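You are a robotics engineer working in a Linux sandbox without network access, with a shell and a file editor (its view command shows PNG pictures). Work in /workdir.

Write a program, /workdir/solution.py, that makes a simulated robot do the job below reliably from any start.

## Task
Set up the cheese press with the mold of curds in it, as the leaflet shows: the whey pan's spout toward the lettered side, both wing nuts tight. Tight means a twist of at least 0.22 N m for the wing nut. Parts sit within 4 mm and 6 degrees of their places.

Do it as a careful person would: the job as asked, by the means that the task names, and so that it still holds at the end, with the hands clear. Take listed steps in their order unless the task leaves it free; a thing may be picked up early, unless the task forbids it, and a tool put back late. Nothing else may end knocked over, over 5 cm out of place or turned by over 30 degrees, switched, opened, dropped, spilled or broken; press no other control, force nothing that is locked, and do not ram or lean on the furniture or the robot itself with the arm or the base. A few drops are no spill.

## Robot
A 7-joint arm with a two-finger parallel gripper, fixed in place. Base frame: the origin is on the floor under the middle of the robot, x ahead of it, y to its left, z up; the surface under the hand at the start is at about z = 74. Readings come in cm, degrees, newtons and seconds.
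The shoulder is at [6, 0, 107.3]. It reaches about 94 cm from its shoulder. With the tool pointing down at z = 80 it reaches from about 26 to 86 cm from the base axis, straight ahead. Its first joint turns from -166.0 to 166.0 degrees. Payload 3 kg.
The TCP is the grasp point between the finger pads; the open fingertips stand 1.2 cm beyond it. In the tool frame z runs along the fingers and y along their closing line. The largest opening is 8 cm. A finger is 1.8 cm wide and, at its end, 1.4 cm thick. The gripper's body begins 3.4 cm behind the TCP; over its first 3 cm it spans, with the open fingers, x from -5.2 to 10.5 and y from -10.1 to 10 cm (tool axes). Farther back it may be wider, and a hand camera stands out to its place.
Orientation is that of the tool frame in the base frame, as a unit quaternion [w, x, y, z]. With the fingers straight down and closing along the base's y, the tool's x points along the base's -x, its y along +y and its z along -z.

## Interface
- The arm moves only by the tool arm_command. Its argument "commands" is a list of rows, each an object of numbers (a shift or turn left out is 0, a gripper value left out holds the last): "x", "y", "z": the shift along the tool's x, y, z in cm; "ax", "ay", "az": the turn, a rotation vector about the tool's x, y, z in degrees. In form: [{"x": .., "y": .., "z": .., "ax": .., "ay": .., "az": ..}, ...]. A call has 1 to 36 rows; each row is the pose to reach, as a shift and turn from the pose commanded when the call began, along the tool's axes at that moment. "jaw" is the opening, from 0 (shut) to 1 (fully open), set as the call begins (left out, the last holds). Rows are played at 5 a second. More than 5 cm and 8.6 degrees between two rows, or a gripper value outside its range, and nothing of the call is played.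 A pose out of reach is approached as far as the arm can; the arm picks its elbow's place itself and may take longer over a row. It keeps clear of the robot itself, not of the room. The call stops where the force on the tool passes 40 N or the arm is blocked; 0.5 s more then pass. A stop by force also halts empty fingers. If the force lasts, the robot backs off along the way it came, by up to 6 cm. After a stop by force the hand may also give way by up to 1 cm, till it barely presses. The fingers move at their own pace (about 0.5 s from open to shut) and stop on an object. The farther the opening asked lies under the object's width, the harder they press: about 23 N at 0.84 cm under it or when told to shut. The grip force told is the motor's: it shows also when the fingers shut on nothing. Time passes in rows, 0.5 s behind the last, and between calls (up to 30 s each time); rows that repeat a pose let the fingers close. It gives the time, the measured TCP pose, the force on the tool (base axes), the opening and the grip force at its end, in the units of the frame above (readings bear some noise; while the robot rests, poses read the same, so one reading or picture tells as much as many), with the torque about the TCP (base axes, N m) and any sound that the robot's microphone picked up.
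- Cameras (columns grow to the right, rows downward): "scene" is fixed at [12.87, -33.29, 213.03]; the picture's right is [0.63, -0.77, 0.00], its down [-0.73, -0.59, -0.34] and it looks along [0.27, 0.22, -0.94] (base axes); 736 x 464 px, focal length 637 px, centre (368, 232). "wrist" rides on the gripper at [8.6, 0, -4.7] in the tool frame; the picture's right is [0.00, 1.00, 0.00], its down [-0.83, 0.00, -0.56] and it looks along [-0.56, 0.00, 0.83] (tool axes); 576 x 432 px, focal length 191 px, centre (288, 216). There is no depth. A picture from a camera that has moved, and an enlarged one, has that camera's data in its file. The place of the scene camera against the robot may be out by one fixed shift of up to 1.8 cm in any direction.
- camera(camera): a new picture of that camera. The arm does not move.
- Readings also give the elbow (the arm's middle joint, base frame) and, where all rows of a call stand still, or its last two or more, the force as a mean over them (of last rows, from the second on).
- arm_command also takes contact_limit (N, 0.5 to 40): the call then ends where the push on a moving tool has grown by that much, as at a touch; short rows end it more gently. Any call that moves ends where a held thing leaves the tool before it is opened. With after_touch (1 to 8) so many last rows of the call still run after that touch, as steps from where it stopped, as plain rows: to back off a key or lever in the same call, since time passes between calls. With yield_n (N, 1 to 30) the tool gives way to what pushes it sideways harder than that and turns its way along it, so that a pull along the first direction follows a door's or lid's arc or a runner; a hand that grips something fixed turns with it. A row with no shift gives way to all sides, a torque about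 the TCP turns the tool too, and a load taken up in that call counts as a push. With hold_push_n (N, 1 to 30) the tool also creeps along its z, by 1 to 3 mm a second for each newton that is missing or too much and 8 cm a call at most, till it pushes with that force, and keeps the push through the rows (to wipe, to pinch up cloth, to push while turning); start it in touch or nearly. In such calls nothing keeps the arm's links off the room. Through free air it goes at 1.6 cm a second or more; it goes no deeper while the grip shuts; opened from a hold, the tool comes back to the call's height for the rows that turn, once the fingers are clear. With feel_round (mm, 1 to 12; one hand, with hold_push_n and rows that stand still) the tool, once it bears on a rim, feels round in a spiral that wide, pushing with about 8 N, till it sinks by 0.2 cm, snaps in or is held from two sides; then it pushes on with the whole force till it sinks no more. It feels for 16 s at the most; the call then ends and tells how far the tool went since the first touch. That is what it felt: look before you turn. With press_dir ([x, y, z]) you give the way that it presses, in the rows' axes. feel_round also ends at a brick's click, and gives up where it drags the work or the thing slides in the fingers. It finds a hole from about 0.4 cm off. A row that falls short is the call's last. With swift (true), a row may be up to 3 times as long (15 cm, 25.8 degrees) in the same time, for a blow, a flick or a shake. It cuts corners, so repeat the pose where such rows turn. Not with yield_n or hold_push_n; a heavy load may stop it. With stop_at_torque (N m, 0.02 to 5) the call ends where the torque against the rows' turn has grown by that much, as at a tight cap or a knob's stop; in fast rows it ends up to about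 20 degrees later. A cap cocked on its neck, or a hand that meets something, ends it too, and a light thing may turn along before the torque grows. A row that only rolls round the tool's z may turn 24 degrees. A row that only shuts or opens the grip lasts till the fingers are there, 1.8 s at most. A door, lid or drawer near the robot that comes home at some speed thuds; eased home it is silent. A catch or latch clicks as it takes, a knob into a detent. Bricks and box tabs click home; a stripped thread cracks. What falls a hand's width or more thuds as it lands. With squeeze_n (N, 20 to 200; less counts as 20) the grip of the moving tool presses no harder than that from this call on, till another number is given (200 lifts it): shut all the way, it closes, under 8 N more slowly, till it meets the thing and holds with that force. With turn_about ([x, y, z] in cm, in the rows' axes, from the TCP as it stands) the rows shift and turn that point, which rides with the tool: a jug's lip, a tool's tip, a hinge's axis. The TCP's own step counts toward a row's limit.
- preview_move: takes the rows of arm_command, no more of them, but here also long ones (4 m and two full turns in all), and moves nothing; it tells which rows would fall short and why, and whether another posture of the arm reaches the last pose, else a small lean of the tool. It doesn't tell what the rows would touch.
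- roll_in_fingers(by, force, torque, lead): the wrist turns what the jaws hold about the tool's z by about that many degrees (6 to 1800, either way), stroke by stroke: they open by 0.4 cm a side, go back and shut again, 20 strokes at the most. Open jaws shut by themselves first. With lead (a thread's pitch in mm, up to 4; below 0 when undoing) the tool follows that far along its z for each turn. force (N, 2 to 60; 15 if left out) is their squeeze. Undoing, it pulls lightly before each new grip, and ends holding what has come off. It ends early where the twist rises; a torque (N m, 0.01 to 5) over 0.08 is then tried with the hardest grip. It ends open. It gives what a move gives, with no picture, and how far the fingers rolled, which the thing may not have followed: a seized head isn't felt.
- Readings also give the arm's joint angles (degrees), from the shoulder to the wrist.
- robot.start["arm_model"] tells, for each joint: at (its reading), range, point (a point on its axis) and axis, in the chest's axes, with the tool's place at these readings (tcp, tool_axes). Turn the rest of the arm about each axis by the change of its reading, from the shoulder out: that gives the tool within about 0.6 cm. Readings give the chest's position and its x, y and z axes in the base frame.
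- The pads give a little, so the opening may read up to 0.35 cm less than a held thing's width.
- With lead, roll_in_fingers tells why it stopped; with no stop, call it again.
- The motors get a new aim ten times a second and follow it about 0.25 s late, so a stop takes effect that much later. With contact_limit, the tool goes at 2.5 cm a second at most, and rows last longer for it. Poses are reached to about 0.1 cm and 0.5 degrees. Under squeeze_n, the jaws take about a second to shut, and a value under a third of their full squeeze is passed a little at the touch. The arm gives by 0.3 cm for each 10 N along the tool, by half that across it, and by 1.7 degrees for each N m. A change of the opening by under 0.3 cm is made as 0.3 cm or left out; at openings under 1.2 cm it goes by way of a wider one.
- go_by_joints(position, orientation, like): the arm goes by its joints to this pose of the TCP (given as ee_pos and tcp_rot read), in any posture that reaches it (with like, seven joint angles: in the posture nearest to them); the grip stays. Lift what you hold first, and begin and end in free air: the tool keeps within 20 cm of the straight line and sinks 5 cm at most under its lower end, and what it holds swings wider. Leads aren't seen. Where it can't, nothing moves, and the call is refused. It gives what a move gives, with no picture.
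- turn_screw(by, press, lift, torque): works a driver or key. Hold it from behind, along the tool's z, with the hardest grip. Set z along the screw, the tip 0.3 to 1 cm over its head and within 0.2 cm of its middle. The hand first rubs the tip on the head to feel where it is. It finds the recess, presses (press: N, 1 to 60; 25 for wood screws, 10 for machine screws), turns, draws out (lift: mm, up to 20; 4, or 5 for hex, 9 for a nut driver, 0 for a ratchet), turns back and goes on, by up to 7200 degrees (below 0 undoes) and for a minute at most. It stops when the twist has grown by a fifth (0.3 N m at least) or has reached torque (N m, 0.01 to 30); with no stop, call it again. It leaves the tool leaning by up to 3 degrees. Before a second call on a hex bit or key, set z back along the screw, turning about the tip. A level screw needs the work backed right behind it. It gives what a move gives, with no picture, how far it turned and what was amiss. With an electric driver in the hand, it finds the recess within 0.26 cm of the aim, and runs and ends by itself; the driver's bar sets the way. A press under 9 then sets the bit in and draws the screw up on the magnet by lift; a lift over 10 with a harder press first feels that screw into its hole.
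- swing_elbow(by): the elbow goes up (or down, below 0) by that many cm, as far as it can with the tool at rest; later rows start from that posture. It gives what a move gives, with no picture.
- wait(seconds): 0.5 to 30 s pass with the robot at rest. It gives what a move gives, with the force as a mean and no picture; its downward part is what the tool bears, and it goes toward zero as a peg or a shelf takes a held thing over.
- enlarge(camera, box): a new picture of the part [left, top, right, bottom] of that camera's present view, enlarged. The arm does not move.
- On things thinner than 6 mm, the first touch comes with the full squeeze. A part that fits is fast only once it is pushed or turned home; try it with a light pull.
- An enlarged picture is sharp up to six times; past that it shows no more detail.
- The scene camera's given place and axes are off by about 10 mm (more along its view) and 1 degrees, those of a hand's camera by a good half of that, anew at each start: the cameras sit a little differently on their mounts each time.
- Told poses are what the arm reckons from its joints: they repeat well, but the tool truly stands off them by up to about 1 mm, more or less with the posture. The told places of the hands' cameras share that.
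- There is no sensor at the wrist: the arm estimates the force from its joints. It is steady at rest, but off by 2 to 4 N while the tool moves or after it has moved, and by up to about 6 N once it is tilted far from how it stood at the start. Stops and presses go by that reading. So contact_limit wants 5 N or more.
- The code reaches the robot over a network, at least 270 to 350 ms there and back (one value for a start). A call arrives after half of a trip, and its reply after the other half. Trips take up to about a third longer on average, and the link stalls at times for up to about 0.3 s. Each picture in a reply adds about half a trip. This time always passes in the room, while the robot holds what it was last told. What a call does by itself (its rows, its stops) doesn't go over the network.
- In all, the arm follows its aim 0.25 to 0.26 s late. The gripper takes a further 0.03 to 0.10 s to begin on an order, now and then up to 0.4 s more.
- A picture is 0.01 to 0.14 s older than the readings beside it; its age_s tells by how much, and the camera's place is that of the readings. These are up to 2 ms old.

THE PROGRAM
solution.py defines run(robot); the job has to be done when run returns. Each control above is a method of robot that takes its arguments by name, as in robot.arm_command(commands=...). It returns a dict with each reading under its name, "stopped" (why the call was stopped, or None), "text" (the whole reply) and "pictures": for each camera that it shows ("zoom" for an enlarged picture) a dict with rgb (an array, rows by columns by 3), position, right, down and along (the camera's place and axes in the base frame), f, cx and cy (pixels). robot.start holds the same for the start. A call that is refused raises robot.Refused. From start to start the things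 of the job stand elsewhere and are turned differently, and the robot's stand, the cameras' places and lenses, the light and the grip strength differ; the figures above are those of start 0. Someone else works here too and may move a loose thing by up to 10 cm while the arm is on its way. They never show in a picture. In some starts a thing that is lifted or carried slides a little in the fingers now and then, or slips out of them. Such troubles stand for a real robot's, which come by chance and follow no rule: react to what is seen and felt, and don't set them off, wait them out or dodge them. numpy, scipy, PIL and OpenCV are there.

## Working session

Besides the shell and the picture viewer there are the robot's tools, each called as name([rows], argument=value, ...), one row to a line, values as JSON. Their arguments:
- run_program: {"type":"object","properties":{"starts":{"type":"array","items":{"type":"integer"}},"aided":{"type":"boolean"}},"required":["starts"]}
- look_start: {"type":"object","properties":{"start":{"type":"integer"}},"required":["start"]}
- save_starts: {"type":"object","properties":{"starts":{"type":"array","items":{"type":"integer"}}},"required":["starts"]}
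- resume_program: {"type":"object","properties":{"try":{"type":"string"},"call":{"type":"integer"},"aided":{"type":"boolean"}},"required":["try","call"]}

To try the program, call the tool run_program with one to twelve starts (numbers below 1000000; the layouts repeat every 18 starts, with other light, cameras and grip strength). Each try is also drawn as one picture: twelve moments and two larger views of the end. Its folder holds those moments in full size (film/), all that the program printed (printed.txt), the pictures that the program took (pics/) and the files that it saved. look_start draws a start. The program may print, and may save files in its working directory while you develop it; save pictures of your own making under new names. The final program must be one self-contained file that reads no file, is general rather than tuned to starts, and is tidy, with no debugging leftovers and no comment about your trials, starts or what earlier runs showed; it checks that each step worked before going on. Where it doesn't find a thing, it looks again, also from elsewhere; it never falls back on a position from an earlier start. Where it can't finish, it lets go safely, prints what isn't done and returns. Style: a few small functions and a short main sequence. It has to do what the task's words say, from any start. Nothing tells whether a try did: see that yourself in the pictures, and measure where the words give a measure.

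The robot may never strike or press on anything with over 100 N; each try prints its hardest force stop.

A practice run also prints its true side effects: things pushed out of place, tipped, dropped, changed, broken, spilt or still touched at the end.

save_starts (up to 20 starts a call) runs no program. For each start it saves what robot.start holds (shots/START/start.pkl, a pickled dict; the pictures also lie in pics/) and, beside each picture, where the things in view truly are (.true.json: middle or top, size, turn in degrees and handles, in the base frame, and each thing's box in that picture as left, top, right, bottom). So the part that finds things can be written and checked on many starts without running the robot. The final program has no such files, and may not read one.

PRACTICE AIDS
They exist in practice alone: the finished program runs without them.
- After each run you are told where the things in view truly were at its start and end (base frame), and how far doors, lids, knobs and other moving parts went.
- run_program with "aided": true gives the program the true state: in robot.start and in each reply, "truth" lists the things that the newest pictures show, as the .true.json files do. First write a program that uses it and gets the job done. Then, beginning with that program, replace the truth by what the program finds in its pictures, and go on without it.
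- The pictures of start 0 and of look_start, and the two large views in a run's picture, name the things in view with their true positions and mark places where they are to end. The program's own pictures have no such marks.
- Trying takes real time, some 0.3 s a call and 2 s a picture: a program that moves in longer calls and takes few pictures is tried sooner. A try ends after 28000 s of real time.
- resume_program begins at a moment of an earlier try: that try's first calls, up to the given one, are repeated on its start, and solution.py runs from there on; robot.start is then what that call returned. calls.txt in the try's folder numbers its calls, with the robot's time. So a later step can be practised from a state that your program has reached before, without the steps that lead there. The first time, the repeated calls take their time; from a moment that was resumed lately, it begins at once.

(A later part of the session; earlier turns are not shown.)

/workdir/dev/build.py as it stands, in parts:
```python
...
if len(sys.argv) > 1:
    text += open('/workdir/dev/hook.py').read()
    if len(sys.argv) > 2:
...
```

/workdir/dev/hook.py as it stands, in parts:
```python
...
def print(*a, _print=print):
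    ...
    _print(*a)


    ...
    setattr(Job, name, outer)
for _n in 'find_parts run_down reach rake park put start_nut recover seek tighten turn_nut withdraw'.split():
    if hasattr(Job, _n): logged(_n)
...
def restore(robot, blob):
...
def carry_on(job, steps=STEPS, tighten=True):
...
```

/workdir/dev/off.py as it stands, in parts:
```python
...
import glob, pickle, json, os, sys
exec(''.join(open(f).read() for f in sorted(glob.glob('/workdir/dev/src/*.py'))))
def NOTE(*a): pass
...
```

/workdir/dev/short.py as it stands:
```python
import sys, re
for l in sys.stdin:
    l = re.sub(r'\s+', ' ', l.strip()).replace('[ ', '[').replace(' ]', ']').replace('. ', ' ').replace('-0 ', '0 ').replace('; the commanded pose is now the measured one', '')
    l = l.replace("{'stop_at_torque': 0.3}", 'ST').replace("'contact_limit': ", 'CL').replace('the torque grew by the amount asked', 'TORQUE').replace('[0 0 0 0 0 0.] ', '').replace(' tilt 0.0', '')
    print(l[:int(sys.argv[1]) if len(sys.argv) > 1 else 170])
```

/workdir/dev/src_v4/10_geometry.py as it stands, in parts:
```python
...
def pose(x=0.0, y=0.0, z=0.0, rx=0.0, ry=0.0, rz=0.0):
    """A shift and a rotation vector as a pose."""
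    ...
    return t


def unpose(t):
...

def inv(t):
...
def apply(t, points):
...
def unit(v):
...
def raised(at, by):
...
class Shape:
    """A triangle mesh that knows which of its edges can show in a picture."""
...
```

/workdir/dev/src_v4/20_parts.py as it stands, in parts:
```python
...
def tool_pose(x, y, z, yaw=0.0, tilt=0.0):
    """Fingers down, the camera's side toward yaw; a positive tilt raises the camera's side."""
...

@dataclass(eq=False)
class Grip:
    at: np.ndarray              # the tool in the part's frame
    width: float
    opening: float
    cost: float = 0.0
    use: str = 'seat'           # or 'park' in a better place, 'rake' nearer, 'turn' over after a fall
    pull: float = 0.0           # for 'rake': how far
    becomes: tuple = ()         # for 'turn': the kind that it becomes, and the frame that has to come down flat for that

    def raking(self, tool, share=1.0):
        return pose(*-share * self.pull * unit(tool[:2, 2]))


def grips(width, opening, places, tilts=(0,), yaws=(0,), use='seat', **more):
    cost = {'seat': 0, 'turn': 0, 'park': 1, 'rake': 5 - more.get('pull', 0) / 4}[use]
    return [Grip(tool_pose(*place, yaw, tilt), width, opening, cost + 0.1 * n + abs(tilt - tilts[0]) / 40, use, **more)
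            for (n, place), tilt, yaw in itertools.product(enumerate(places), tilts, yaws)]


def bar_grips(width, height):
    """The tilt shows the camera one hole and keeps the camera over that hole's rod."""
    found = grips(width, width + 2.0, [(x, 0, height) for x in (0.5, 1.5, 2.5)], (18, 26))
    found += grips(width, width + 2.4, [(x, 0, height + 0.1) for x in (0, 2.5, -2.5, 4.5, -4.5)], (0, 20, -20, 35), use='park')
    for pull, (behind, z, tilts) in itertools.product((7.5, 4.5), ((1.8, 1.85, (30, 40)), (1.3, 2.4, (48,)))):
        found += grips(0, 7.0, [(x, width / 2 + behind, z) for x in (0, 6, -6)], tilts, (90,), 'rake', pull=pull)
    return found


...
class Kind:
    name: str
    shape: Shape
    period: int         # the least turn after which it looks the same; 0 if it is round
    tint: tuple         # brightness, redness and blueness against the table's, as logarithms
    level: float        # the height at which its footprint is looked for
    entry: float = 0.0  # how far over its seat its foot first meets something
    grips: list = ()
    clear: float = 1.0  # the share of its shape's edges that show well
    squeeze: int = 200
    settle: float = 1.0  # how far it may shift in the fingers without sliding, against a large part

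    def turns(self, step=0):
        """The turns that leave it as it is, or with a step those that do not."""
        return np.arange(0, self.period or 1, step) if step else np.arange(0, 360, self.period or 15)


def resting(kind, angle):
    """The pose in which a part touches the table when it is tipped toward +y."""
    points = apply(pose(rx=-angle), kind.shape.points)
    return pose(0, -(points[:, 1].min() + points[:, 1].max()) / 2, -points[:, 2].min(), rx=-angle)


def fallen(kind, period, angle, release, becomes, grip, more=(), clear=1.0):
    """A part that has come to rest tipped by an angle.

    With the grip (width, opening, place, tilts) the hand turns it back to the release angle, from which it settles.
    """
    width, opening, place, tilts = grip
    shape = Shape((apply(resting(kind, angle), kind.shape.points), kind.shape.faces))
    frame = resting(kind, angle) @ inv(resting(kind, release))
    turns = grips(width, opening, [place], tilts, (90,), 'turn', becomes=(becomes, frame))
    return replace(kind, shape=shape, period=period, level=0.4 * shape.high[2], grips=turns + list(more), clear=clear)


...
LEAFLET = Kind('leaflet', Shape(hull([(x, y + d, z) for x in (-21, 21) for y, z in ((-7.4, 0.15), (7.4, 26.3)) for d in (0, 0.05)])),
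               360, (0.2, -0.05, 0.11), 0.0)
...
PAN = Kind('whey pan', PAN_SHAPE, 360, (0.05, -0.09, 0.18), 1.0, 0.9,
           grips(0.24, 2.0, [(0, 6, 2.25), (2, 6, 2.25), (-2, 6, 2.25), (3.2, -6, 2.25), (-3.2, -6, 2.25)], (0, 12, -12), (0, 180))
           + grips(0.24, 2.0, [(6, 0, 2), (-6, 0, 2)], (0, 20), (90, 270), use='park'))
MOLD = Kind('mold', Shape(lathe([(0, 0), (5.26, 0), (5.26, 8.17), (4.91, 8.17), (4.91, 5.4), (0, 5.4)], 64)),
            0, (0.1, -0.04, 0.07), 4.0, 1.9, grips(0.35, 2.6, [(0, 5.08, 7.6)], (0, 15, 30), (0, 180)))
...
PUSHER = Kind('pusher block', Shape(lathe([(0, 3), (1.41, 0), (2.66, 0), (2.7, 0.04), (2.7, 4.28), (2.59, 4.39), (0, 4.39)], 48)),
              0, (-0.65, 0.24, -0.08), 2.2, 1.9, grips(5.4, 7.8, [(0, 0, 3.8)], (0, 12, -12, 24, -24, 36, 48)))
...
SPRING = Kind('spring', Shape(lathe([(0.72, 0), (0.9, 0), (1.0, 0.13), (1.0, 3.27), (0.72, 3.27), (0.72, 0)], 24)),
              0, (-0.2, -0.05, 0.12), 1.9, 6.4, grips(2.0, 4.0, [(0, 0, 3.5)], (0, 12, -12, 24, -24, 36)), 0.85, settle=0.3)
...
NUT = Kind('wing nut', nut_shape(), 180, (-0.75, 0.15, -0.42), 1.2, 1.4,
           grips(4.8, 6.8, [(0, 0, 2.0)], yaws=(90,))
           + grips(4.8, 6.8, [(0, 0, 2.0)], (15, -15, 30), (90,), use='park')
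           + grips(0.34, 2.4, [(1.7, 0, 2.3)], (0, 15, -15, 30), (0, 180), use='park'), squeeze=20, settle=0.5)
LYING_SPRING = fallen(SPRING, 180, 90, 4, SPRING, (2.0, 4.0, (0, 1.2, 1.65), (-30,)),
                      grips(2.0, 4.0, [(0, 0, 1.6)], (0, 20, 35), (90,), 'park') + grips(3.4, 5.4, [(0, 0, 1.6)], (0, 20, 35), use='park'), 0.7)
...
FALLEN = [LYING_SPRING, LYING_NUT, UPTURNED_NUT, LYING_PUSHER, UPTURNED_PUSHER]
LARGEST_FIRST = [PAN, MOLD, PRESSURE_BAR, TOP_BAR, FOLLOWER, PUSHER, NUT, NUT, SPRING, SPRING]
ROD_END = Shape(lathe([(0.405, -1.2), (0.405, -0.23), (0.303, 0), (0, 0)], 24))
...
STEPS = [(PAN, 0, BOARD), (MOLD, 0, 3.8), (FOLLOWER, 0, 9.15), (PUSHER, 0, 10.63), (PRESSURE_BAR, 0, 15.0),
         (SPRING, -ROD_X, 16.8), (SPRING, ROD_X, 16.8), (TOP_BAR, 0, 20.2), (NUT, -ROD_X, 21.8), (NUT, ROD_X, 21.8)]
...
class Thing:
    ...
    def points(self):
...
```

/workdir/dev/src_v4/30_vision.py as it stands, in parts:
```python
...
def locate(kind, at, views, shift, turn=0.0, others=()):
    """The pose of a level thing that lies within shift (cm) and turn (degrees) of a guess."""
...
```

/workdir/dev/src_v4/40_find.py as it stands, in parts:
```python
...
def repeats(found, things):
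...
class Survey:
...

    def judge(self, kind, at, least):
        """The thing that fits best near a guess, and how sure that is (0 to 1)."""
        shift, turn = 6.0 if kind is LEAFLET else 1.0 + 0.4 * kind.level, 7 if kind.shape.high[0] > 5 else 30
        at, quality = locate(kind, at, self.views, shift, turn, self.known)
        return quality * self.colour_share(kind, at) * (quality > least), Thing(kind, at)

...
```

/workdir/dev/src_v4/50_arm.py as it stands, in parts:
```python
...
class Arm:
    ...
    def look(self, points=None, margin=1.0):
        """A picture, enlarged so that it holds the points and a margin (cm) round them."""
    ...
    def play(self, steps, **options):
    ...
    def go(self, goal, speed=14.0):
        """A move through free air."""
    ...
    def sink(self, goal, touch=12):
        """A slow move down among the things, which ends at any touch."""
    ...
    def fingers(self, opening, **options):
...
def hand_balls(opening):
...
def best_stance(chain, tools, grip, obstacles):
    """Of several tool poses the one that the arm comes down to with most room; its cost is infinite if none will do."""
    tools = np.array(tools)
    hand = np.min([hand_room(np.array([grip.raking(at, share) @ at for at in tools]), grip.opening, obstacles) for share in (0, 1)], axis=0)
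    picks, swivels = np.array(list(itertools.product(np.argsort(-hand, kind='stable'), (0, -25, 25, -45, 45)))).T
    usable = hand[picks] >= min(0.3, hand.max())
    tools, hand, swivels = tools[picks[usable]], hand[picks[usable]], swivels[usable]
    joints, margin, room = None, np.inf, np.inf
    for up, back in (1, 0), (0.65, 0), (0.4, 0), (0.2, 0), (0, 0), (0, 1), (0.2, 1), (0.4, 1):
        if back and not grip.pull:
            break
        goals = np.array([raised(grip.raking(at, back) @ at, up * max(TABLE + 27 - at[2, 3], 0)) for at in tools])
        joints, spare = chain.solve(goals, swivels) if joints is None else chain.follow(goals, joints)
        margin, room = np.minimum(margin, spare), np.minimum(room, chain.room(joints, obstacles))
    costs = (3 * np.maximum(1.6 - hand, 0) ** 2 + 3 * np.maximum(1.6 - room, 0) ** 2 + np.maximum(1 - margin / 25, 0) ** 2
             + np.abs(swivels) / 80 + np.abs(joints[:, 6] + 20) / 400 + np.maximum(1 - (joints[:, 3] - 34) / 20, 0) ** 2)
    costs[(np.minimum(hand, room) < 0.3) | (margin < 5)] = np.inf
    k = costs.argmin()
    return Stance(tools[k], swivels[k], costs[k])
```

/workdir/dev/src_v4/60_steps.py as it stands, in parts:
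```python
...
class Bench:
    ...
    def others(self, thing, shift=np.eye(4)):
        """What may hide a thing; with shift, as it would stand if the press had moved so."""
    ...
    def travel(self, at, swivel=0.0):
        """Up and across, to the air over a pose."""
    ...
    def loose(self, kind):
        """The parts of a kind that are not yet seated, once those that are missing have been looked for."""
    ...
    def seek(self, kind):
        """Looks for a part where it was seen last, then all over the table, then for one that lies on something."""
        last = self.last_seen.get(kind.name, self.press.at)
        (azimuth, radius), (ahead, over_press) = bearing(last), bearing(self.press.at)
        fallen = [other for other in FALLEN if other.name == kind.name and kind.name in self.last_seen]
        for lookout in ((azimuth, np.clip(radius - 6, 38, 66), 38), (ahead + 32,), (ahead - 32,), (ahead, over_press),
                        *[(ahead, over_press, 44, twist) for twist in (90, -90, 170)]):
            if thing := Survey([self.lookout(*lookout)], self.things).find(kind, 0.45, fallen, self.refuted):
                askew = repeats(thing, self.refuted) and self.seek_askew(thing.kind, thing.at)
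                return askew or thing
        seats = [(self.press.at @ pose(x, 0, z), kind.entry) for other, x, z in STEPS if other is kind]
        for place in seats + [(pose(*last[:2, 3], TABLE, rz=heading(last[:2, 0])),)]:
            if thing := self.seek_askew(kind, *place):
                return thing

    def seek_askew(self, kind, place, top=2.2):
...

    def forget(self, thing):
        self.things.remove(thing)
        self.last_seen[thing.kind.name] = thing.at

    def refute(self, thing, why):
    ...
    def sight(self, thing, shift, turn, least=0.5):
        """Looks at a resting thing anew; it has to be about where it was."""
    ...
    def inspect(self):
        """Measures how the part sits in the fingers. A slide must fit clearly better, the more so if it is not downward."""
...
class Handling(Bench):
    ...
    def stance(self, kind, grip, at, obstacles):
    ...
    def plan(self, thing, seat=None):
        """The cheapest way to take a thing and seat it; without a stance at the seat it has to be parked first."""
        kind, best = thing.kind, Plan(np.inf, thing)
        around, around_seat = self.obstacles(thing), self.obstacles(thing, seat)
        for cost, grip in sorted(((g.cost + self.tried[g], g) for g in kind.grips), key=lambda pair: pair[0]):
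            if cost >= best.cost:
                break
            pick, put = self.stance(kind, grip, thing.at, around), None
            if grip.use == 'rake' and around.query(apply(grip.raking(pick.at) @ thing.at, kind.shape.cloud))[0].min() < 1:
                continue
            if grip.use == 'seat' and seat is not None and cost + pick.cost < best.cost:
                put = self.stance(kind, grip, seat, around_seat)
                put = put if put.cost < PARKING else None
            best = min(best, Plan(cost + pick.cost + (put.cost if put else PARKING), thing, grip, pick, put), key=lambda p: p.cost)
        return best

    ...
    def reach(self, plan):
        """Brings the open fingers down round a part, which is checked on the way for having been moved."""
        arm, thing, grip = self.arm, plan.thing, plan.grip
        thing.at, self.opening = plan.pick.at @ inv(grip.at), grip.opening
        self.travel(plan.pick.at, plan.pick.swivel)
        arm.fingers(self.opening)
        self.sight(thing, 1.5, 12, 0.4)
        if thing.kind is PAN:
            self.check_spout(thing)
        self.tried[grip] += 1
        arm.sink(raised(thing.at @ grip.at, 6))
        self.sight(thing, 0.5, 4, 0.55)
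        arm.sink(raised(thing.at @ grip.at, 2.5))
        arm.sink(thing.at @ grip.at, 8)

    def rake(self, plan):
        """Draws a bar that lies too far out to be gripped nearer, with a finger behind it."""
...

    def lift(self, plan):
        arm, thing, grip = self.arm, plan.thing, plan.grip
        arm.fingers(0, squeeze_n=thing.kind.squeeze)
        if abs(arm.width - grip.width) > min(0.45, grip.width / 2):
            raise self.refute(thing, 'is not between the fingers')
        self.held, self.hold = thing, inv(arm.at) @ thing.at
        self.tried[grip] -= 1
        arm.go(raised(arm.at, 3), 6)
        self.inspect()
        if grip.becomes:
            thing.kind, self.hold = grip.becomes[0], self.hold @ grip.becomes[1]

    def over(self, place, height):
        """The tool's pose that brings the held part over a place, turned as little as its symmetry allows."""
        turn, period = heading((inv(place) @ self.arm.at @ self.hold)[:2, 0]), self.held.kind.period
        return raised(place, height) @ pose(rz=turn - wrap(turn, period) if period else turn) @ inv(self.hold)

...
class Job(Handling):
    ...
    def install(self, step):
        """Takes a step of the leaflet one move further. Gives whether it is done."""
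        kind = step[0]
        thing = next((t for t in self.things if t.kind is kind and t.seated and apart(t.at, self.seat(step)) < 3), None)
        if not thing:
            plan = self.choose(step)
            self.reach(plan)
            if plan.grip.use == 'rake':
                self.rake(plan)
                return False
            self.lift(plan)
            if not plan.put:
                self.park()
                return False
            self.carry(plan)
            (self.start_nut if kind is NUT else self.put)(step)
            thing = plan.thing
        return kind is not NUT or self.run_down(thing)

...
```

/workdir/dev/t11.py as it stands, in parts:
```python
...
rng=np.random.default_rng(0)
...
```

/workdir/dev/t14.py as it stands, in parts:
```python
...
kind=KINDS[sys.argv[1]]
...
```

View /workdir/dev/a.png

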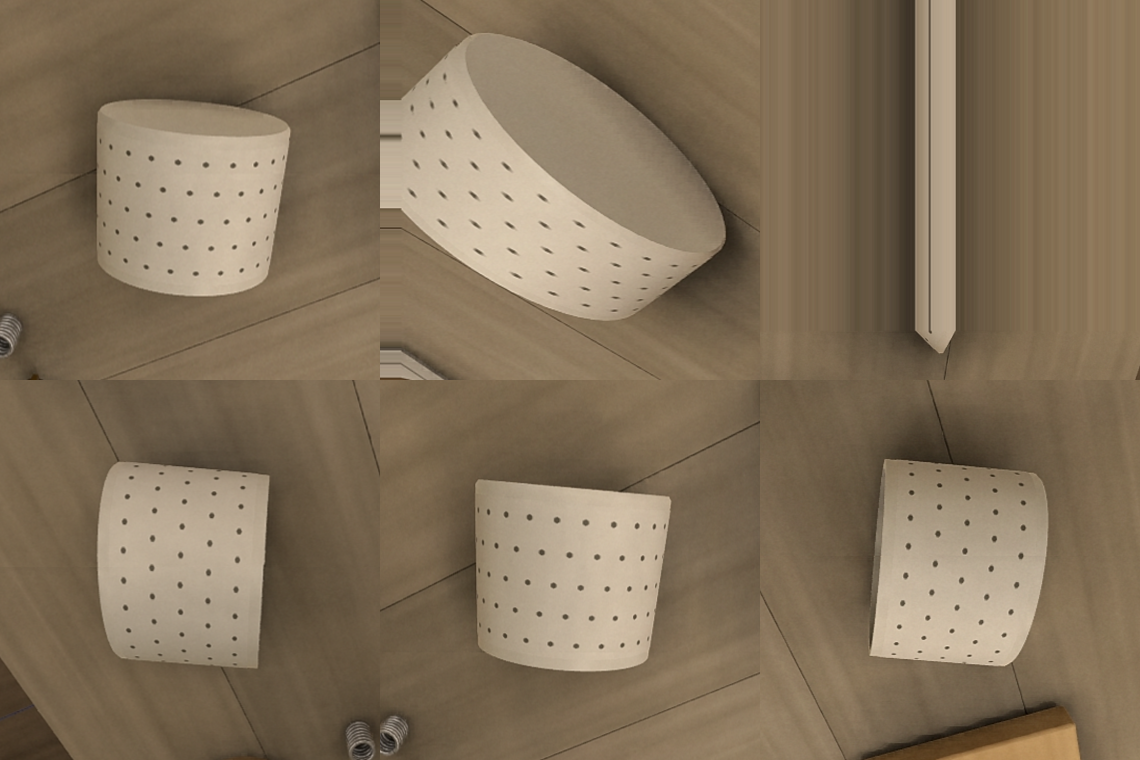

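```bash
cd /workdir; cat dev/t11.py; python3 - <<'E'
def sub(f, a, b):
    p='dev/src/'+f; s=open(p).read(); assert s.count(a)==1,(f,a,s.count(a)); open(p,'w').write(s.replace(a,b))
s=open('dev/src/20_parts.py').read()
a,b=s.index('def fallen('),s.index('TAN = ')
s=s[:a]+'''def fallen(kind, period, angle, release, becomes, turning, parking=(), clear=1.0):
    """A part that has come to rest tipped by an angle.

    With a turning grip the hand tips it back to the release angle, from which it settles as the kind that it becomes.
    """
    shape = Shape((apply(resting(kind, angle), kind.shape.points), kind.shape.faces))
    frame = resting(kind, angle) @ inv(resting(kind, release))
    ways = ([replace(grip, use='turn', becomes=(becomes, frame)) for grip in turning]
            + [replace(grip, use='park', cost=grip.cost + 1) for grip in parking])
    return replace(kind, shape=shape, period=period, level=0.4 * shape.high[2], grips=ways, clear=clear)


'''+s[b:]
a,b=s.index('LYING_SPRING = '),s.index('LARGEST_FIRST = ')
s=s[:a]+'''LYING_SPRING = fallen(SPRING, 180, 90, 4, SPRING, grips(2.0, 4.0, [(0, 1.2, 1.65)], (-30,), (90,)),
                      grips(2.0, 4.0, [(0, 0, 1.6)], (0, 20, 35), (90,)) + grips(3.4, 5.4, [(0, 0, 1.6)], (0, 20, 35)), 0.7)
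LYING_NUT = fallen(NUT, 360, 110.4, 32, NUT, grips(4.8, 6.8, [(0, 0.51, 1.56)], (-28,), (90,)),
                   grips(4.8, 6.8, [(0, 0.52, 1.42)], (0, 12), (90, 270)))
UPTURNED_NUT = fallen(NUT, 180, 180, 158, LYING_NUT, grips(4.8, 6.8, [(0, 0, 1.65)], (-10,), (90,)),
                      grips(4.8, 6.8, [(0, 0, 1.6)], (0, 15, 30), (90,)))
LYING_PUSHER = fallen(PUSHER, 360, 90, 0, PUSHER, grips(5.4, 7.8, [(0, 1.2, 3.3)], (-35,), (90,)),
                      grips(5.4, 7.8, [(0, 0, 3.3)], (0, 25), (90, 270)))
UPTURNED_PUSHER = fallen(PUSHER, 0, 180, 100, LYING_PUSHER, grips(5.4, 7.8, [(0, 0.6, 3.6)], (-30,), (90,)),
                         grips(5.4, 7.8, [(0, 0, 3.8)], (0, 25)), 0.87)
LYING_MOLD = fallen(MOLD, 360, 90, 8, MOLD,
                    grips(0.5, 2.6, [(x, 3.8, 5.26) for x in (5.05, -5.05)], (48, 56), (270,), pull=2.5))
UPTURNED_PAN = fallen(PAN, 360, 180, 72, PAN, grips(2.72, 4.7, [(0, 6.6, 1.7)], (52,), (270,)),
                      grips(2.72, 4.7, [(0, 6.4, 1.6)], (0, 15), (90, 270)))
FALLEN = [LYING_SPRING, LYING_NUT, UPTURNED_NUT, LYING_PUSHER, UPTURNED_PUSHER, LYING_MOLD, UPTURNED_PAN]
'''+s[b:]
s=s.replace("cost = {'seat': 0, 'turn': 0, 'park': 1,","cost = {'seat': 0, 'park': 1,")
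s=s.replace("    pull: float = 0.0           # for 'rake': how far\n","    pull: float = 0.0           # how far the hand draws back in raking, or from how far back it comes in level\n")
s=s.replace("def raking(self","def drawn(self")
open('dev/src/20_parts.py','w').write(s)
for f in '50_arm.py','60_steps.py':
    s=open('dev/src/'+f).read().replace('.raking(','.drawn('); open('dev/src/'+f,'w').write(s)
sub('60_steps.py','''        arm.sink(raised(thing.at @ grip.at, 6))
        self.sight(thing, 0.5, 4, 0.55)
        arm.sink(raised(thing.at @ grip.at, 2.5))
        arm.sink(thing.at @ grip.at, 8)
''','''        back = grip.drawn(plan.pick.at, grip.use != 'rake')
        arm.sink(raised(back @ thing.at @ grip.at, 6))
        self.sight(thing, 0.5, 4, 0.55)
        arm.sink(raised(back @ thing.at @ grip.at, 0 if back[:2, 3].any() else 2.5))
        arm.sink(thing.at @ grip.at, 8)
''')
sub('40_find.py','''    def judge(self, kind, at, least):
        """The thing that fits best near a guess, and how sure that is (0 to 1)."""
        shift, turn = 6.0 if kind is LEAFLET else 1.0 + 0.4 * kind.level, 7 if kind.shape.high[0] > 5 else 30
''','''    def judge(self, kind, at, least):
        """The thing that fits best near a guess, and how sure that is (0 to 1)."""
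        shift = 6.0 if kind is LEAFLET else 1.0 + 0.4 * kind.level + 1.5 * (kind is UPTURNED_PAN)
        turn = 7 if kind.shape.high[0] > 5 and kind not in FALLEN else 30
''')
sub('60_steps.py','''                askew = repeats(thing, self.refuted) and self.seek_askew(thing.kind, thing.at)
''','''                if thing.kind is LYING_MOLD:
                    self.check_ends(thing)
                askew = repeats(thing, self.refuted) and self.seek_askew(thing.kind, thing.at)
''')
sub('60_steps.py','''    def forget(self, thing):''','''    def check_ends(self, thing):
        """Sees a lying mold from both ends, since from above its mouth looks like its bottom."""
        ends, views = [thing.at, thing.at @ pose(rz=180)], []
        for at in ends:
            self.travel(at @ tool_pose(0, 7, 30, 90))
            views.append(self.arm.look(thing.points, 3.0))
        found = [locate(thing.kind, at, views, 2.0, 12, self.others(thing)) for at in ends]
        NOTE(' ends', [f[1] for f in found])
        thing.at = max(found, key=lambda f: f[1])[0]

    def forget(self, thing):''')
E
python3 dev/t14.py mold runs/039_start79/sv{3,4,6,7,8}.pkl 2>&1 | cut -c1-150
```

```text
"""Feasibility of the grips for fallen parts, offline."""
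exec(open('/workdir/dev/off.py').read())
import time
job,s=load_job(sys.argv[1])
rng=np.random.default_rng(0)
none=cKDTree([[0,0,0]])
for kind in FALLEN:
    for g in kind.grips:
        room=hand_room((pose(z=TABLE)@g.at)[None],g.opening,none)[0]
        after=hand_room((pose(z=TABLE)@inv(g.becomes[1])@g.at)[None],g.opening,none)[0] if g.becomes else None
        print(kind.name,FALLEN.index(kind),g.use,round(room,2),after and round(after,2),end=' | ')
    print()
    res=[]
    for n in range(int(sys.argv[2])):
        az,r=rng.uniform(-40,90),rng.uniform(35,80)
        at=pose(*SHOULDER,TABLE,rz=az)@pose(r,rz=rng.uniform(0,360))
        if job.obstacles().query(at[:3,3])[0]<4 or not job.top[int((at[1,3]+80)/CELL),int((at[0,3]+30)/CELL)]: continue
        t=Thing(kind,at); job.things.append(t)
        p=job.plan(t); job.things.remove(t)
        res.append(f"{r:.0f}:{p.grip.use if p.grip else None}{p.cost-6:.1f}")
    print('   ',*res)
039_start79/sv3.pkl 0.89 [56.8 20.8] 0.00(0.00) 0.69(0.64) [([55.8, 20.2, 79.3], 90)]
039_start79/sv4.pkl 0.67 [54.4 21.2] 0.00(0.00) 0.58(0.43) [([55.8, 20.2, 79.3], 90)]
039_start79/sv4.pkl 0.47 [48.  92.8] 0.00(0.00) 0.15(0.00) [([55.8, 20.2, 79.3], 90)]
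039_start79/sv6.pkl 0.91 [56.8 20. ] 0.00(0.00) 0.72(0.63) [([55.8, 20.2, 79.3], 90)]
039_start79/sv6.pkl 0.48 [46.  90.8] 0.00(0.00) 0.00(0.00) [([55.8, 20.2, 79.3], 90)]
039_start79/sv7.pkl 0.41 [46.4 90.4] 0.00(0.00) 0.00(0.00) [([55.8, 20.2, 79.3], 90)]
039_start79/sv7.pkl 0.35 [44.  93.6] 0.00(0.00) 0.00(0.00) [([55.8, 20.2, 79.3], 90)]
039_start79/sv8.pkl 0.82 [57.2 19.2] 0.00(0.00) 0.85(0.82) [([55.8, 20.2, 79.3], 90)]
039_start79/sv8.pkl 0.44 [92.  2.] 0.00(0.00) 0.00(0.00) [([55.8, 20.2, 79.3], 90)]
```

```bash
cd /workdir; cat > dev/t22.py <<'E'
exec(open('/workdir/dev/off.py').read())
for kind in LYING_MOLD,UPTURNED_PAN:
    sh=kind.shape; c=sh.points[sh.faces]; rng=np.random.default_rng(0)
    ar=np.linalg.norm(np.cross(c[:,1]-c[:,0],c[:,2]-c[:,0]),axis=1); pk=rng.choice(len(ar),200000,p=ar/ar.sum())
    tree=cKDTree(np.einsum('nk,nkj->nj',rng.dirichlet([1,1,1],len(pk)),c[pk]))
    for g in kind.grips:
        rows=hand_balls(g.opening); body=rows[:,2]<-3.3; out=[]
        for back,up in (0,0),(1,0),(1,3),(1,6):
            p=apply(raised(g.drawn(g.at,back)@g.at,up),rows[:,:3]); d=tree.query(p)[0]-rows[:,3]
            out.append((d[body].min(),d[~body].min()))
        print(kind.name,g.use,np.array(out).ravel())
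E
python3 dev/t22.py; sed -i 's/^for kind in FALLEN:/for kind in FALLEN[5:]:/' dev/t11.py; python3 dev/t11.py runs/039_start79/cp_put1.pkl 60
```

```text
mold turn [1.33 1.06 3.83 1.61 4.06 1.02 5.56 1.38]
mold turn [1.83 1.06 4.33 1.6  4.43 0.98 5.67 1.43]
mold turn [1.33 1.06 3.83 1.61 4.06 1.02 5.56 1.38]
mold turn [1.83 1.06 4.33 1.6  4.44 0.98 5.68 1.43]
whey pan turn [2.5  0.87 2.5  0.87 4.71 2.11 7.42 4.81]
whey pan park [3.17 0.99 3.17 0.99 6.11 1.98 9.09 4.67]
whey pan park [3.17 0.99 3.17 0.99 6.11 1.98 9.09 4.67]
whey pan park [2.64 0.86 2.64 0.86 5.64 2.01 8.64 4.65]
whey pan park [2.91 0.91 2.91 0.91 5.88 1.99 8.87 4.74]
mold 5 turn 4.87 7.41 | mold 5 turn 3.89 8.97 | mold 5 turn 4.87 7.41 | mold 5 turn 3.89 8.97 | 
    37:turn0.2 66:Noneinf 45:Noneinf 44:turn0.1 56:Noneinf 40:turn0.1 45:turn0.0 52:turn0.2 47:turn0.0 58:turn0.1 49:turn0.0
whey pan 6 turn 0.82 8.32 | whey pan 6 park 2.0 None | whey pan 6 park 2.0 None | whey pan 6 park 1.55 None | whey pan 6 park 1.55 None | 
    46:park1.2 67:Noneinf 39:park1.9 35:park1.0 62:park1.0 39:park1.1 56:park1.1 76:Noneinf 72:Noneinf 70:Noneinf 71:park1.0 71:Noneinf 73:Noneinf 72:park1.4 58:park1.0 56:park1.0 39:park1.1 61:park1.2 72:Noneinf 43:park1.1 44:park1.2 36:park1.1 50:park1.1
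```

```bash
cd /workdir; python3 - <<'E'
def sub(f, a, b):
    p='dev/src/'+f; s=open(p).read(); assert s.count(a)==1,(f,a,s.count(a)); open(p,'w').write(s.replace(a,b))
sub('20_parts.py',"[(0, 6.6, 1.7)], (52,), (270,))","[(0, 6.6, 1.8)], (47,), (270,))")
sub('20_parts.py',"(48, 56), (270,), pull=2.5","(44, 54), (270,), pull=2.5")
E
python3 dev/t22.py | head -5; python3 dev/t11.py runs/039_start79/cp_put1.pkl 60
cat > dev/main14.py <<'E'
def main(robot):
    job = restore(robot, BLOB)
    mold = job.loose(MOLD)[0]
    job.forget(mold)
    carry_on(job, STEPS[1:3], False)
ATTEMPTS = 5
E
python3 dev/build.py dev/main14.py runs/039_start79/cp_put1.pkl
```

```text
mold turn [1.07 1.05 3.57 1.62 3.86 1.05 5.5  1.36]
mold turn [1.71 1.06 4.21 1.6  4.34 0.99 5.65 1.43]
mold turn [1.07 1.05 3.57 1.62 3.86 1.05 5.5  1.35]
mold turn [1.71 1.06 4.21 1.6  4.34 0.99 5.65 1.43]
whey pan turn [2.61 0.88 2.61 0.88 5.01 2.17 7.78 4.91]
mold 5 turn 5.36 6.63 | mold 5 turn 4.13 8.58 | mold 5 turn 5.36 6.63 | mold 5 turn 4.13 8.58 | 
    37:turn0.2 66:Noneinf 45:Noneinf 44:turn0.1 56:turn0.1 40:turn0.1 45:turn0.1 52:turn0.2 47:turn0.0 58:turn0.2 49:turn0.0
whey pan 6 turn 1.53 7.38 | whey pan 6 park 2.0 None | whey pan 6 park 2.0 None | whey pan 6 park 1.55 None | whey pan 6 park 1.55 None | 
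    46:turn0.0 67:Noneinf 39:park1.9 35:park1.0 62:turn0.1 39:turn0.1 56:turn0.3 76:Noneinf 72:Noneinf 70:Noneinf 71:park1.0 71:Noneinf 73:Noneinf 72:park1.4 58:park1.0 56:turn0.3 39:turn0.1 61:turn0.1 72:Noneinf 43:turn0.1 44:park1.2 36:park1.1 50:park1.1
1664 lines
```

resume_program(try="039_start79", call=97, aided=true)

```text
start 79: the program ran to its end; ended at 389 s after 95 calls; force stops 0; side effects: none; picture: runs/040_start79/film.png
truly, at the start (base frame, cm): cheese press middle [40.0, 41.8, 85.5], turned -50.0 degrees; whey pan middle [14.8, 55.0, 75.0], turned 60.0 degrees; cheese mold middle [60.5, 21.9, 78.1], turned -128.0 degrees; follower disc middle [65.6, 2.4, 75.6], turned -101.0 degrees; pusher block middle [43.5, 76.2, 76.2], turned 148.0 degrees; pressure bar middle [15.7, 74.1, 74.9], turned -52.0 degrees; press spring middle [57.9, 42.9, 75.7], turned -58.0 degrees; press spring middle [71.1, 12.2, 75.7], turned 57.0 degrees; top bar middle [30.7, 70.5, 74.8], turned -48.0 degrees; wing nut middle [59.5, 51.2, 75.2], turned 35.0 degrees; wing nut middle [75.9, 15.5, 75.2], turned -170.0 degrees
truly, at the end (base frame, cm): cheese press middle [40.0, 41.8, 85.5], turned -50.0 degrees; whey pan middle [38.6, 40.6, 78.4], turned -50.0 degrees; cheese mold middle [39.8, 41.7, 81.9], turned -37.0 degrees; follower disc middle [39.9, 41.7, 84.8], turned -31.0 degrees; pusher block middle [43.5, 76.2, 76.2], turned 148.0 degrees; pressure bar middle [15.7, 74.1, 74.9], turned -52.0 degrees; press spring middle [57.9, 42.9, 75.7], turned -58.0 degrees; press spring middle [71.1, 12.2, 75.7], turned 57.0 degrees; top bar middle [30.7, 70.5, 74.8], turned -48.0 degrees; wing nut middle [59.5, 51.2, 75.2], turned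 35.0 degrees; wing nut middle [75.9, 15.5, 75.2], turned -170.0 degrees
Again: the mold is not in the fingers as it was.
Again: the arm did not arrive (stopped in row 14: the held thing left the tool; the commanded pose is now the measured one).
DONE
```

```bash
cd /workdir; sed -n 1,75p runs/040_start79/log.txt | python3 dev/short.py 165 | grep -v "SURVEY" | head -48
```

```text
#1 190s wai 0 {'seconds': 0.5} -> [56.09 24.38 110.6] F [0.7 0.2 1.4] M [-0.06 0.15 -0.03] w 2.59 0.1 -34
> seek mold
#3 194s arm 9 [4.6 -1.61 -1.37 -0.6 0 38.26] -> [55.14 19.63 112.] F [-0.1 0.7 0.4] M [-0.06 0.09 -0.01] w 2.59 0.0 [28 -5 -6 117 0 68 0]
FIND mold LYING5 [56.01 20.18] -72 err 0.22 TRUE [([55.8, 20.2, 79.3], 90)] 0
#11 206s arm 36 [-7.85 -0.22 8.04 0.22 0.09 -175.83] -> [62.53 22.34 104.02] F [-2.4 1.1 2.1] M [-0.1 -0.23 0.] w 2.59 0.0 [22 12 0 108 0 60 -176]
#12 208s arm 1 [0.02 0 0.02 0 0 -0.38] -> [62.52 22.37 103.89] F [-2.5 0.9 1.5] M [-0.18 -0.25 -0.01] w 2.59 0.0 -176
#14 216s arm 36 [-13.89 0.03 -0.05 -0.05 -0.13 178.53] -> [49.35 18.01 103.98] F [-1.2 -0.4 -0.6] M [0.07 -0.2 0.13] w 2.59 0.1 [25 -11 -2 136 0 55 3]
#15 217s arm 2 [0.11 0 0 0 0 1.44] -> [49.24 18 104.] F [-0.9 -0.7 -0.1] M [0.17 -0.13 0.18] w 2.59 0.0 5
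fit p10 cheese mold q 0.67 at [55.97 20.22 74.] moved [-0.05 -0.03 0 0 0 -0.12] err [0.17 0.02 2.] 0.0 true tilt 90
fit p10 cheese mold q 0.57 at [55.97 20.22 74.] moved [0.05 0.03 0 0 0 -0.15] err [0.17 0.02 2.] 0.0 true tilt 90
ends [0.6679147481918335, 0.567756712436676]
> reach mold g0 turn cost 6.0 sw 0
#17 221s arm 10 [-10.75 -4.95 0.2 0.02 44.04 0.12] -> [60.95 16.58 103.77] F [1.4 -0.8 0.4] M [0.16 0.2 -0.3] w 2.59 0.1 [20 39 -4 66 1 119 -2]
#18 222s arm 2 {'jaw': 0.33} -> [60.96 16.61 103.79] F [1.5 -0.8 0.2] M [0.19 0.23 -0.33] w 2.59 0.1 -2
fit p11 cheese mold q 0.93 at [55.98 20.25 74.] moved [-0.03 0.01 0 0 0 -0.03] err [0.18 0.05 2.] 0.0 true tilt 90
#20 231s arm 36 [-14.66 -0.03 11.68 0.16 0.18 -0.08] {CL12} -> [63.34 17.33 85.17] F [0.4 -0.6 -1.9] M [-0.03 0.31 -0.26] w 2.59 0.0 [19 55 -3 65 1 103 -2]
fit p12 cheese mold q 0.71 at [55.96 20.29 74.] moved [-0.04 0 0 0 0 0.06] err [0.16 0.09 2.] 0.0 true tilt 90
#22 235s arm 12 [-4.17 0.07 4.3 -0.16 0.11 0.21] {CL12} -> [63.33 17.37 79.19] F [0 -1.7 -0.9] M [0.13 0.1 -0.17] w 2.59 0.1 [19 62 -3 63 1 100 -2]
#23 237s arm 5 [1.8 0 1.74 0 0 0.] {CL8} -> [60.91 16.62 79.19] F [0.8 -0.6 -3.1] M [0.21 0.32 -0.12] w 2.59 0.1 -2
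#24 238s arm 2 {'jaw': 0.0, 'squeeze_n': 200} -> [60.94 16.66 79.26] F [0.3 1.6 -0.5] M [0.23 0.36 -0.1] w 0.4 19.8 -3
#25 240s arm 3 [2.08 0 -2.16 0 0 -0.] -> [60.95 16.61 82.26] F [2.3 -0.2 -5.8] M [-0.09 0.23 -0.35] w 0.34 19.5 -2
fit p13 cheese mold q 0.23 at [55.94 20.26 77.01] tilt 0.24 moved [0.01 -0.03 0.01 -0.04 0.24 0.06] err [0.04 -0.04 4.91] -0.0 true tilt 66
fit p13 cheese mold q 0.52 at [58.5 21.07 76.86] tilt 16.63 moved [0.01 0 -0.34 0.61 -3.33 -0.46] err [2.6 0.77 4.76] -0.0 true tilt 66
!! 239.9 Again: the mold is not in the fingers as it was | truth [('cheese mold', [55.9, 20.3, 80.3], 66)]
> recover
#27 242s arm 2 {'jaw': 0.0} -> [60.96 16.61 82.25] F [2.6 -0.3 -5.3] M [-0.1 0.23 -0.35] w 0.34 19.7 -2
> park
#28 245s arm 10 [18.04 -0.1 -18.69 0 0 0.] -> [61.08 16.54 108.21] F [0.7 -1.1 -6.] M [-0.29 0.03 -0.43] w 0.41 19.8 [20 39 -4 59 1 126 -2]
#29 253s arm 36 [14.49 42.65 13.79 77.12 -17.48 -115.98] -> [28.99 51.12 108.42] F [-2.2 0.1 -4.1] M [0.16 -0.13 0.11] w 0.4 20.1 [44 0 28 118 -25 60 -71]
#30 257s arm 23 [-21.57 5.75 -8.96 33.03 16.58 -60.89] -> [9.98 55.29 108.51] F [-2.5 1.5 -0.2] M [-0.17 -0.16 -0.26] w 0.0 15.4 [53 -10 37 133 -43 37 -90] stopped i
!! 256.8 Again: the arm did not arrive (stopped in row 14: the held thing left the tool) | truth []
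> recover
#31 258s arm 2 {'jaw': 0.0} -> [9.99 55.29 108.51] F [-2.7 1.9 0.2] M [-0.18 -0.23 -0.37] w 0.0 15.9 -90
#32 259s arm 2 {'jaw': 0.33} -> [9.99 55.29 108.51] F [-2.8 1.9 0.2] M [-0.19 -0.21 -0.35] w 2.59 0.1 -90
> seek mold
#33 267s arm 36 [1.94 8.77 -3.67 -46.19 -14.77 125.18] -> [14.24 47.29 111.95] F [-1.4 1.2 0.4] M [-0.14 -0.03 -0.05] w 2.59 0.0 [45 -16 32 126 9 68 -7]
#34 269s go_ 0 -> [14.24 47.31 111.91] F [-0.1 0.6 0.3] M [-0.16 0.02 0.09] w 2.59 0.0 [78 -14 2 127 0 67 0]
FIND mold [6.66 59.78] 0 err 0.18 TRUE [([6.5, 59.7, 78.1], 0)] 0
> reach mold g1 seat cost 0.1 sw 0
#42 280s arm 10 [-7.68 13.7 8.22 -0.17 0.07 -40.] -> [2 57.19 103.71] F [-1.9 -0.2 0.4] M [0.02 -0.08 0.] w 2.59 0.0 [85 6 9 116 -1 58 -25]
#43 282s arm 2 {'jaw': 0.33} -> [2.03 57.17 103.73] F [-2 -0.2 0.3] M [0.04 -0.09 -0.03] w 2.59 0.1 -25
fit p21 cheese mold q 0.94 at [6.67 59.75 74.] moved [-0.03 0.01 0 0 0 -0.] err [0.17 0.05 0.] -0.0 true tilt 0
#45 290s arm 33 [0.05 -0.11 16.19 0.07 0.12 -0.24] {CL12} -> [2.12 57.16 87.55] F [-0.2 0.9 0.4] M [-0.14 0.14 0.15] w 2.59 0.0 [87 21 7 122 -4 37 -24]
fit p22 cheese mold q 0.74 at [6.67 59.78 74.] moved [0.02 -0.02 0 0 0 -0.] err [0.17 0.08 0.] -0.0 true tilt 0
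#47 293s arm 8 [-0.08 -0.07 3.51 0.09 0.06 0.27] {CL12} -> [2.16 57.23 83.99] F [-2.4 -0.9 1.9] M [0.01 -0.12 0.11] w 2.59 0.0 [87 25 7 122 -5 33 -23]
#48 295s arm 6 [0 0 2.5 0 0 -0.] {CL8} -> [2.17 57.33 81.51] F [-1.7 -0.2 1.1] M [0 -0.19 0.] w 2.59 0.1 -22
#49 296s arm 2 {'jaw': 0.0, 'squeeze_n': 200} -> [2.18 57.31 81.52] F [-1.6 -0.4 0.7] M [0.18 -0.19 -0.03] w 0.4 20.1 -22
#50 298s arm 3 [0 0 -3 0 0 -0.] -> [2.11 57.28 84.49] F [-1.4 0.4 -3.1] M [-0.3 0.2 -0.15] w 0.4 20.2 -22
```

```bash
cd /workdir; python3 - <<'E'
def sub(f, a, b):
    p='dev/src/'+f; s=open(p).read(); assert s.count(a)==1,(f,a,s.count(a)); open(p,'w').write(s.replace(a,b))
s=open('dev/src/20_parts.py').read()
a,b=s.index('@dataclass(eq=False)\nclass Grip'),s.index('def bar_grips')
s=s[:a]+'''@dataclass(eq=False)
class Grip:
    """A way to take a part: to 'seat' it, 'park' it in a better place or 'rake' it nearer.

    A fallen part is brought back to a release angle, from which it settles: a light one by a 'turn' in the air, and a
    heavy one by a 'tip' over its edge.
    """
    at: np.ndarray          # the tool in the part's frame
    width: float
    opening: float
    cost: float = 0.0
    use: str = 'seat'
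    pull: float = 0.0       # how far the hand draws back in raking, or else from how far back it comes in level
    release: float = 0.0
    becomes: object = None  # the kind that a turn leaves, unless that is the upright one

    def drawn(self, tool, share=1.0):
        return pose(*-share * self.pull * unit(tool[:2, 2]))


def grips(width, opening, places, tilts=(0,), yaws=(0,), use='seat', **more):
    cost = {'park': 1, 'rake': 5 - more.get('pull', 0) / 4, 'tip': more.get('release', 0) / 100}.get(use, 0)
    return [Grip(tool_pose(*place, yaw, tilt), width, opening, cost + 0.1 * n + abs(tilt - tilts[0]) / 40, use, **more)
            for (n, place), tilt, yaw in itertools.product(enumerate(places), tilts, yaws)]


'''+s[b:]
a,b=s.index('    settle: float'),s.index('TAN = ')
s=s[:a]+'''    settle: float = 1.0  # how far it may shift in the fingers without sliding, against a large part
    upright: object = None  # for a fallen part: the kind that it was, and the angle by which it lies tipped toward +y
    angle: float = 0.0

    def turns(self, step=0):
        """The turns that leave it as it is, or with a step those that do not."""
        return np.arange(0, self.period or 1, step) if step else np.arange(0, 360, self.period or 15)

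    def resting(self, angle):
        """The pose in which it touches the table when it is tipped by an angle."""
        points = apply(pose(rx=-angle), self.shape.points)
        return pose(0, -(points[:, 1].min() + points[:, 1].max()) / 2, -points[:, 2].min(), rx=-angle)

    def fallen(self, period, angle, ways, clear=1.0):
        shape = Shape((apply(self.resting(angle), self.shape.points), self.shape.faces))
        return replace(self, shape=shape, period=period, level=0.4 * shape.high[2], grips=ways, clear=clear, upright=self, angle=angle)

    def tipped(self, angle):
        """How a fallen part moves when it is tipped back to an angle."""
        return self.upright.resting(angle) @ inv(self.upright.resting(self.angle))


'''+s[b:]
a,b=s.index('LYING_SPRING = '),s.index('FALLEN = ')
s=s[:a]+'''LYING_SPRING = SPRING.fallen(180, 90, grips(2.0, 4.0, [(0, 1.2, 1.65)], (-30,), (90,), 'turn', release=4)
                             + grips(2.0, 4.0, [(0, 0, 1.6)], (0, 20, 35), (90,), 'park')
                             + grips(3.4, 5.4, [(0, 0, 1.6)], (0, 20, 35), use='park'), 0.7)
LYING_NUT = NUT.fallen(360, 110.4, grips(4.8, 6.8, [(0, 0.51, 1.56)], (-28,), (90,), 'turn', release=32)
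                       + grips(4.8, 6.8, [(0, 0.52, 1.42)], (0, 12), (90, 270), 'park'))
UPTURNED_NUT = NUT.fallen(180, 180, grips(4.8, 6.8, [(0, 0, 1.65)], (-10,), (90,), 'turn', release=158, becomes=LYING_NUT)
                          + grips(4.8, 6.8, [(0, 0, 1.6)], (0, 15, 30), (90,), 'park'))
LYING_PUSHER = PUSHER.fallen(360, 90, grips(5.4, 7.8, [(0, 1.2, 3.3)], (-35,), (90,), 'turn')
                             + grips(5.4, 7.8, [(0, 0, 3.3)], (0, 25), (90, 270), 'park'))
UPTURNED_PUSHER = PUSHER.fallen(0, 180, grips(5.4, 7.8, [(0, 0.6, 3.6)], (-30,), (90,), 'turn', release=100, becomes=LYING_PUSHER)
                                + grips(5.4, 7.8, [(0, 0, 3.8)], (0, 25), use='park'), 0.87)
LYING_MOLD = MOLD.fallen(360, 90, [grip for release in (4, 35) for grip in grips(
    0.5, 2.6, [(5.05, 3.8, 5.26), (-5.05, 3.8, 5.26)], (44, 54), (270,), 'tip', pull=2.5, release=release)])
UPTURNED_PAN = PAN.fallen(360, 180, grips(2.72, 4.7, [(0, 6.6, 1.8)], (47,), (270,), 'tip', release=76)
                          + grips(0.24, 4.7, [], (0,), (0,), 'park') + grips(2.72, 4.7, [(0, 5.6, 1.8)], (0, 15), (90, 270), 'park'))
'''.replace("grips(0.24, 4.7, [], (0,), (0,), 'park') + ","")+s[b:]
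open('dev/src/20_parts.py','w').write(s)
sub('60_steps.py','''            if grip.use == 'seat' and seat''','''            if grip.use == 'tip':
                cost += self.stance(kind, grip, thing.at @ kind.tipped(grip.release), around).cost
            if grip.use == 'seat' and seat''')
s=open('dev/src/60_steps.py').read()
a,b=s.index('    def lift(self'),s.index('    def over(self')
s=s[:a]+'''    def grasp(self, plan):
        arm, thing, grip = self.arm, plan.thing, plan.grip
        arm.fingers(0, squeeze_n=thing.kind.squeeze)
        if abs(arm.width - grip.width) > min(0.45, grip.width / 2):
            raise self.refute(thing, 'is not between the fingers')
        self.tried[grip] -= 1

    def tip(self, plan):
        """Stands up a fallen part that would swing in the fingers if its edge left the table."""
        arm, thing, grip = self.arm, plan.thing, plan.grip
        self.grasp(plan)
        self.forget(thing)
        path = [thing.at @ thing.kind.tipped(angle) @ grip.at for angle in np.linspace(thing.kind.angle, grip.release, 31)[1:]]
        arm.play([unpose(inv(arm.at) @ at) for at in path], contact_limit=15)

    def lift(self, plan):
        arm, thing, grip = self.arm, plan.thing, plan.grip
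        self.grasp(plan)
        self.held, self.hold = thing, inv(arm.at) @ thing.at
        arm.go(raised(arm.at, 3), 6)
        self.inspect()
        if grip.use == 'turn':
            thing.kind, self.hold = grip.becomes or thing.kind.upright, self.hold @ inv(thing.kind.tipped(grip.release))

'''+s[b:]
open('dev/src/60_steps.py','w').write(s)
sub('60_steps.py','''            if plan.grip.use == 'rake':
                self.rake(plan)
                return False
''','''            if plan.grip.use in ('rake', 'tip'):
                (self.rake if plan.grip.use == 'rake' else self.tip)(plan)
                return False
''')
sub('60_steps.py',"[other for other in FALLEN if other.name == kind.name and kind.name in self.last_seen]","[other for other in FALLEN if other.upright is kind and kind.name in self.last_seen]")
sub('40_find.py',"kind.shape.high[0] > 5 and kind not in FALLEN","kind.shape.high[0] > 5 and not kind.upright")
s=open('dev/hook.py').read().replace("reach rake park","reach rake tip park"); open('dev/hook.py','w').write(s)
s=open('dev/t11.py').read().replace("inv(g.becomes[1])@g.at","kind.tipped(g.release)@g.at").replace("if g.becomes else","if g.use in ('tip','turn') else"); open('dev/t11.py','w').write(s)
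E
python3 dev/t11.py runs/039_start79/cp_put1.pkl 60; python3 dev/build.py dev/main14.py runs/039_start79/cp_put1.pkl
```

```text
mold 5 tip 5.36 5.54 | mold 5 tip 4.13 7.5 | mold 5 tip 5.36 5.54 | mold 5 tip 4.13 7.5 | mold 5 tip 5.36 12.62 | mold 5 tip 4.13 12.86 | mold 5 tip 5.36 12.62 | mold 5 tip 4.13 12.86 | 
    37:tip0.8 66:Noneinf 45:Noneinf 44:tip0.5 56:tip0.4 40:tip0.5 45:tip0.4 52:tip0.9 47:tip0.3 58:tip1.1 49:tip0.4
whey pan 6 tip 1.53 8.37 | whey pan 6 park 3.0 None | whey pan 6 park 3.0 None | whey pan 6 park 2.55 None | whey pan 6 park 2.55 None | 
    46:park1.2 67:Noneinf 39:park1.1 35:park1.0 62:park1.0 39:park1.1 56:park1.1 76:park2.0 72:Noneinf 70:park1.2 71:park1.0 71:Noneinf 73:Noneinf 72:park1.5 58:park1.0 56:park1.0 39:park1.1 61:park1.2 72:Noneinf 43:park1.1 44:park1.2 36:park1.1 50:park1.1
1682 lines
```

resume_program(try="039_start79", call=97, aided=true)

```text
start 79: the program ran to its end; ended at 374 s after 89 calls; force stops 0; side effects: none; picture: runs/041_start79/film.png
truly, at the start (base frame, cm): cheese press middle [40.0, 41.8, 85.5], turned -50.0 degrees; whey pan middle [14.8, 55.0, 75.0], turned 60.0 degrees; cheese mold middle [60.5, 21.9, 78.1], turned -128.0 degrees; follower disc middle [65.6, 2.4, 75.6], turned -101.0 degrees; pusher block middle [43.5, 76.2, 76.2], turned 148.0 degrees; pressure bar middle [15.7, 74.1, 74.9], turned -52.0 degrees; press spring middle [57.9, 42.9, 75.7], turned -58.0 degrees; press spring middle [71.1, 12.2, 75.7], turned 57.0 degrees; top bar middle [30.7, 70.5, 74.8], turned -48.0 degrees; wing nut middle [59.5, 51.2, 75.2], turned 35.0 degrees; wing nut middle [75.9, 15.5, 75.2], turned -170.0 degrees
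truly, at the end (base frame, cm): cheese press middle [40.0, 41.8, 85.5], turned -50.0 degrees; whey pan middle [38.6, 40.6, 78.4], turned -50.0 degrees; cheese mold middle [39.8, 41.7, 81.9], turned -69.0 degrees; follower disc middle [39.9, 41.7, 84.8], turned -31.0 degrees; pusher block middle [43.5, 76.2, 76.2], turned 148.0 degrees; pressure bar middle [15.7, 74.1, 74.9], turned -52.0 degrees; press spring middle [57.9, 42.9, 75.7], turned -58.0 degrees; press spring middle [71.1, 12.2, 75.7], turned 57.0 degrees; top bar middle [30.7, 70.5, 74.8], turned -48.0 degrees; wing nut middle [59.5, 51.2, 75.2], turned 35.0 degrees; wing nut middle [75.9, 15.5, 75.2], turned -170.0 degrees
DONE
```

```bash
cd /workdir; grep -A12 "^> tip" runs/041_start79/log.txt | python3 dev/short.py 190 | head -16
```

```text
> tip mold g4 tip cost 6.4 sw 0
#24 239s arm 2 {'jaw': 0.0, 'squeeze_n': 200} -> [60.98 16.71 79.28] F [-0.3 2 2.2] M [0.33 0.17 -0.35] w 0.4 20.3 -3
#25 246s arm 30 [4.1 0 -1.9 0 -55 -0.] {CL15} -> [59.4 16.16 83.51] F [-3.4 0.2 0.9] M [-0.19 -0.31 -0.04] w 0.36 20.4 [21 22 -3 133 5 14 -5]
> recover
#26 247s arm 2 {'jaw': 0.33} -> [59.39 16.19 83.6] F [-4.1 1 4.8] M [-0.18 -0.33 -0.2] w 2.57 0.1 -5
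#27 250s arm 8 [-3.88 0 -19.97 0 0 0.] -> [59.36 16.19 103.82] F [-0.4 1 -0.3] M [-0.24 0.11 -0.09] w 2.56 0.1 [22 -1 -5 128 0 42 -1]
> seek mold
#28 252s arm 6 [6.45 4.61 -9.58 -0.4 11 -4.19] -> [50.17 18.05 111.91] F [-0.9 1.7 0.2] M [-0.04 -0.05 -0.12] w 2.56 0.0 0
SURVEY 2
FIND mold [53.32 18.24] 0 err 0.23 TRUE [([53.1, 18.3, 78.1], 0)] 0
> reach mold g1 seat cost 0.1 sw 0
#36 265s arm 6 [-0.81 3.71 8.27 0.14 0.28 -22.92] -> [49.56 21.85 103.66] F [-1.5 0.6 0.] M [-0.01 -0.19 0.14] w 2.56 0.0 -18
#37 266s arm 2 {'jaw': 0.33} -> [49.57 21.82 103.7] F [-1.5 0.6 -0.2] M [-0.01 -0.2 0.11] w 2.56 0.0 -18
```

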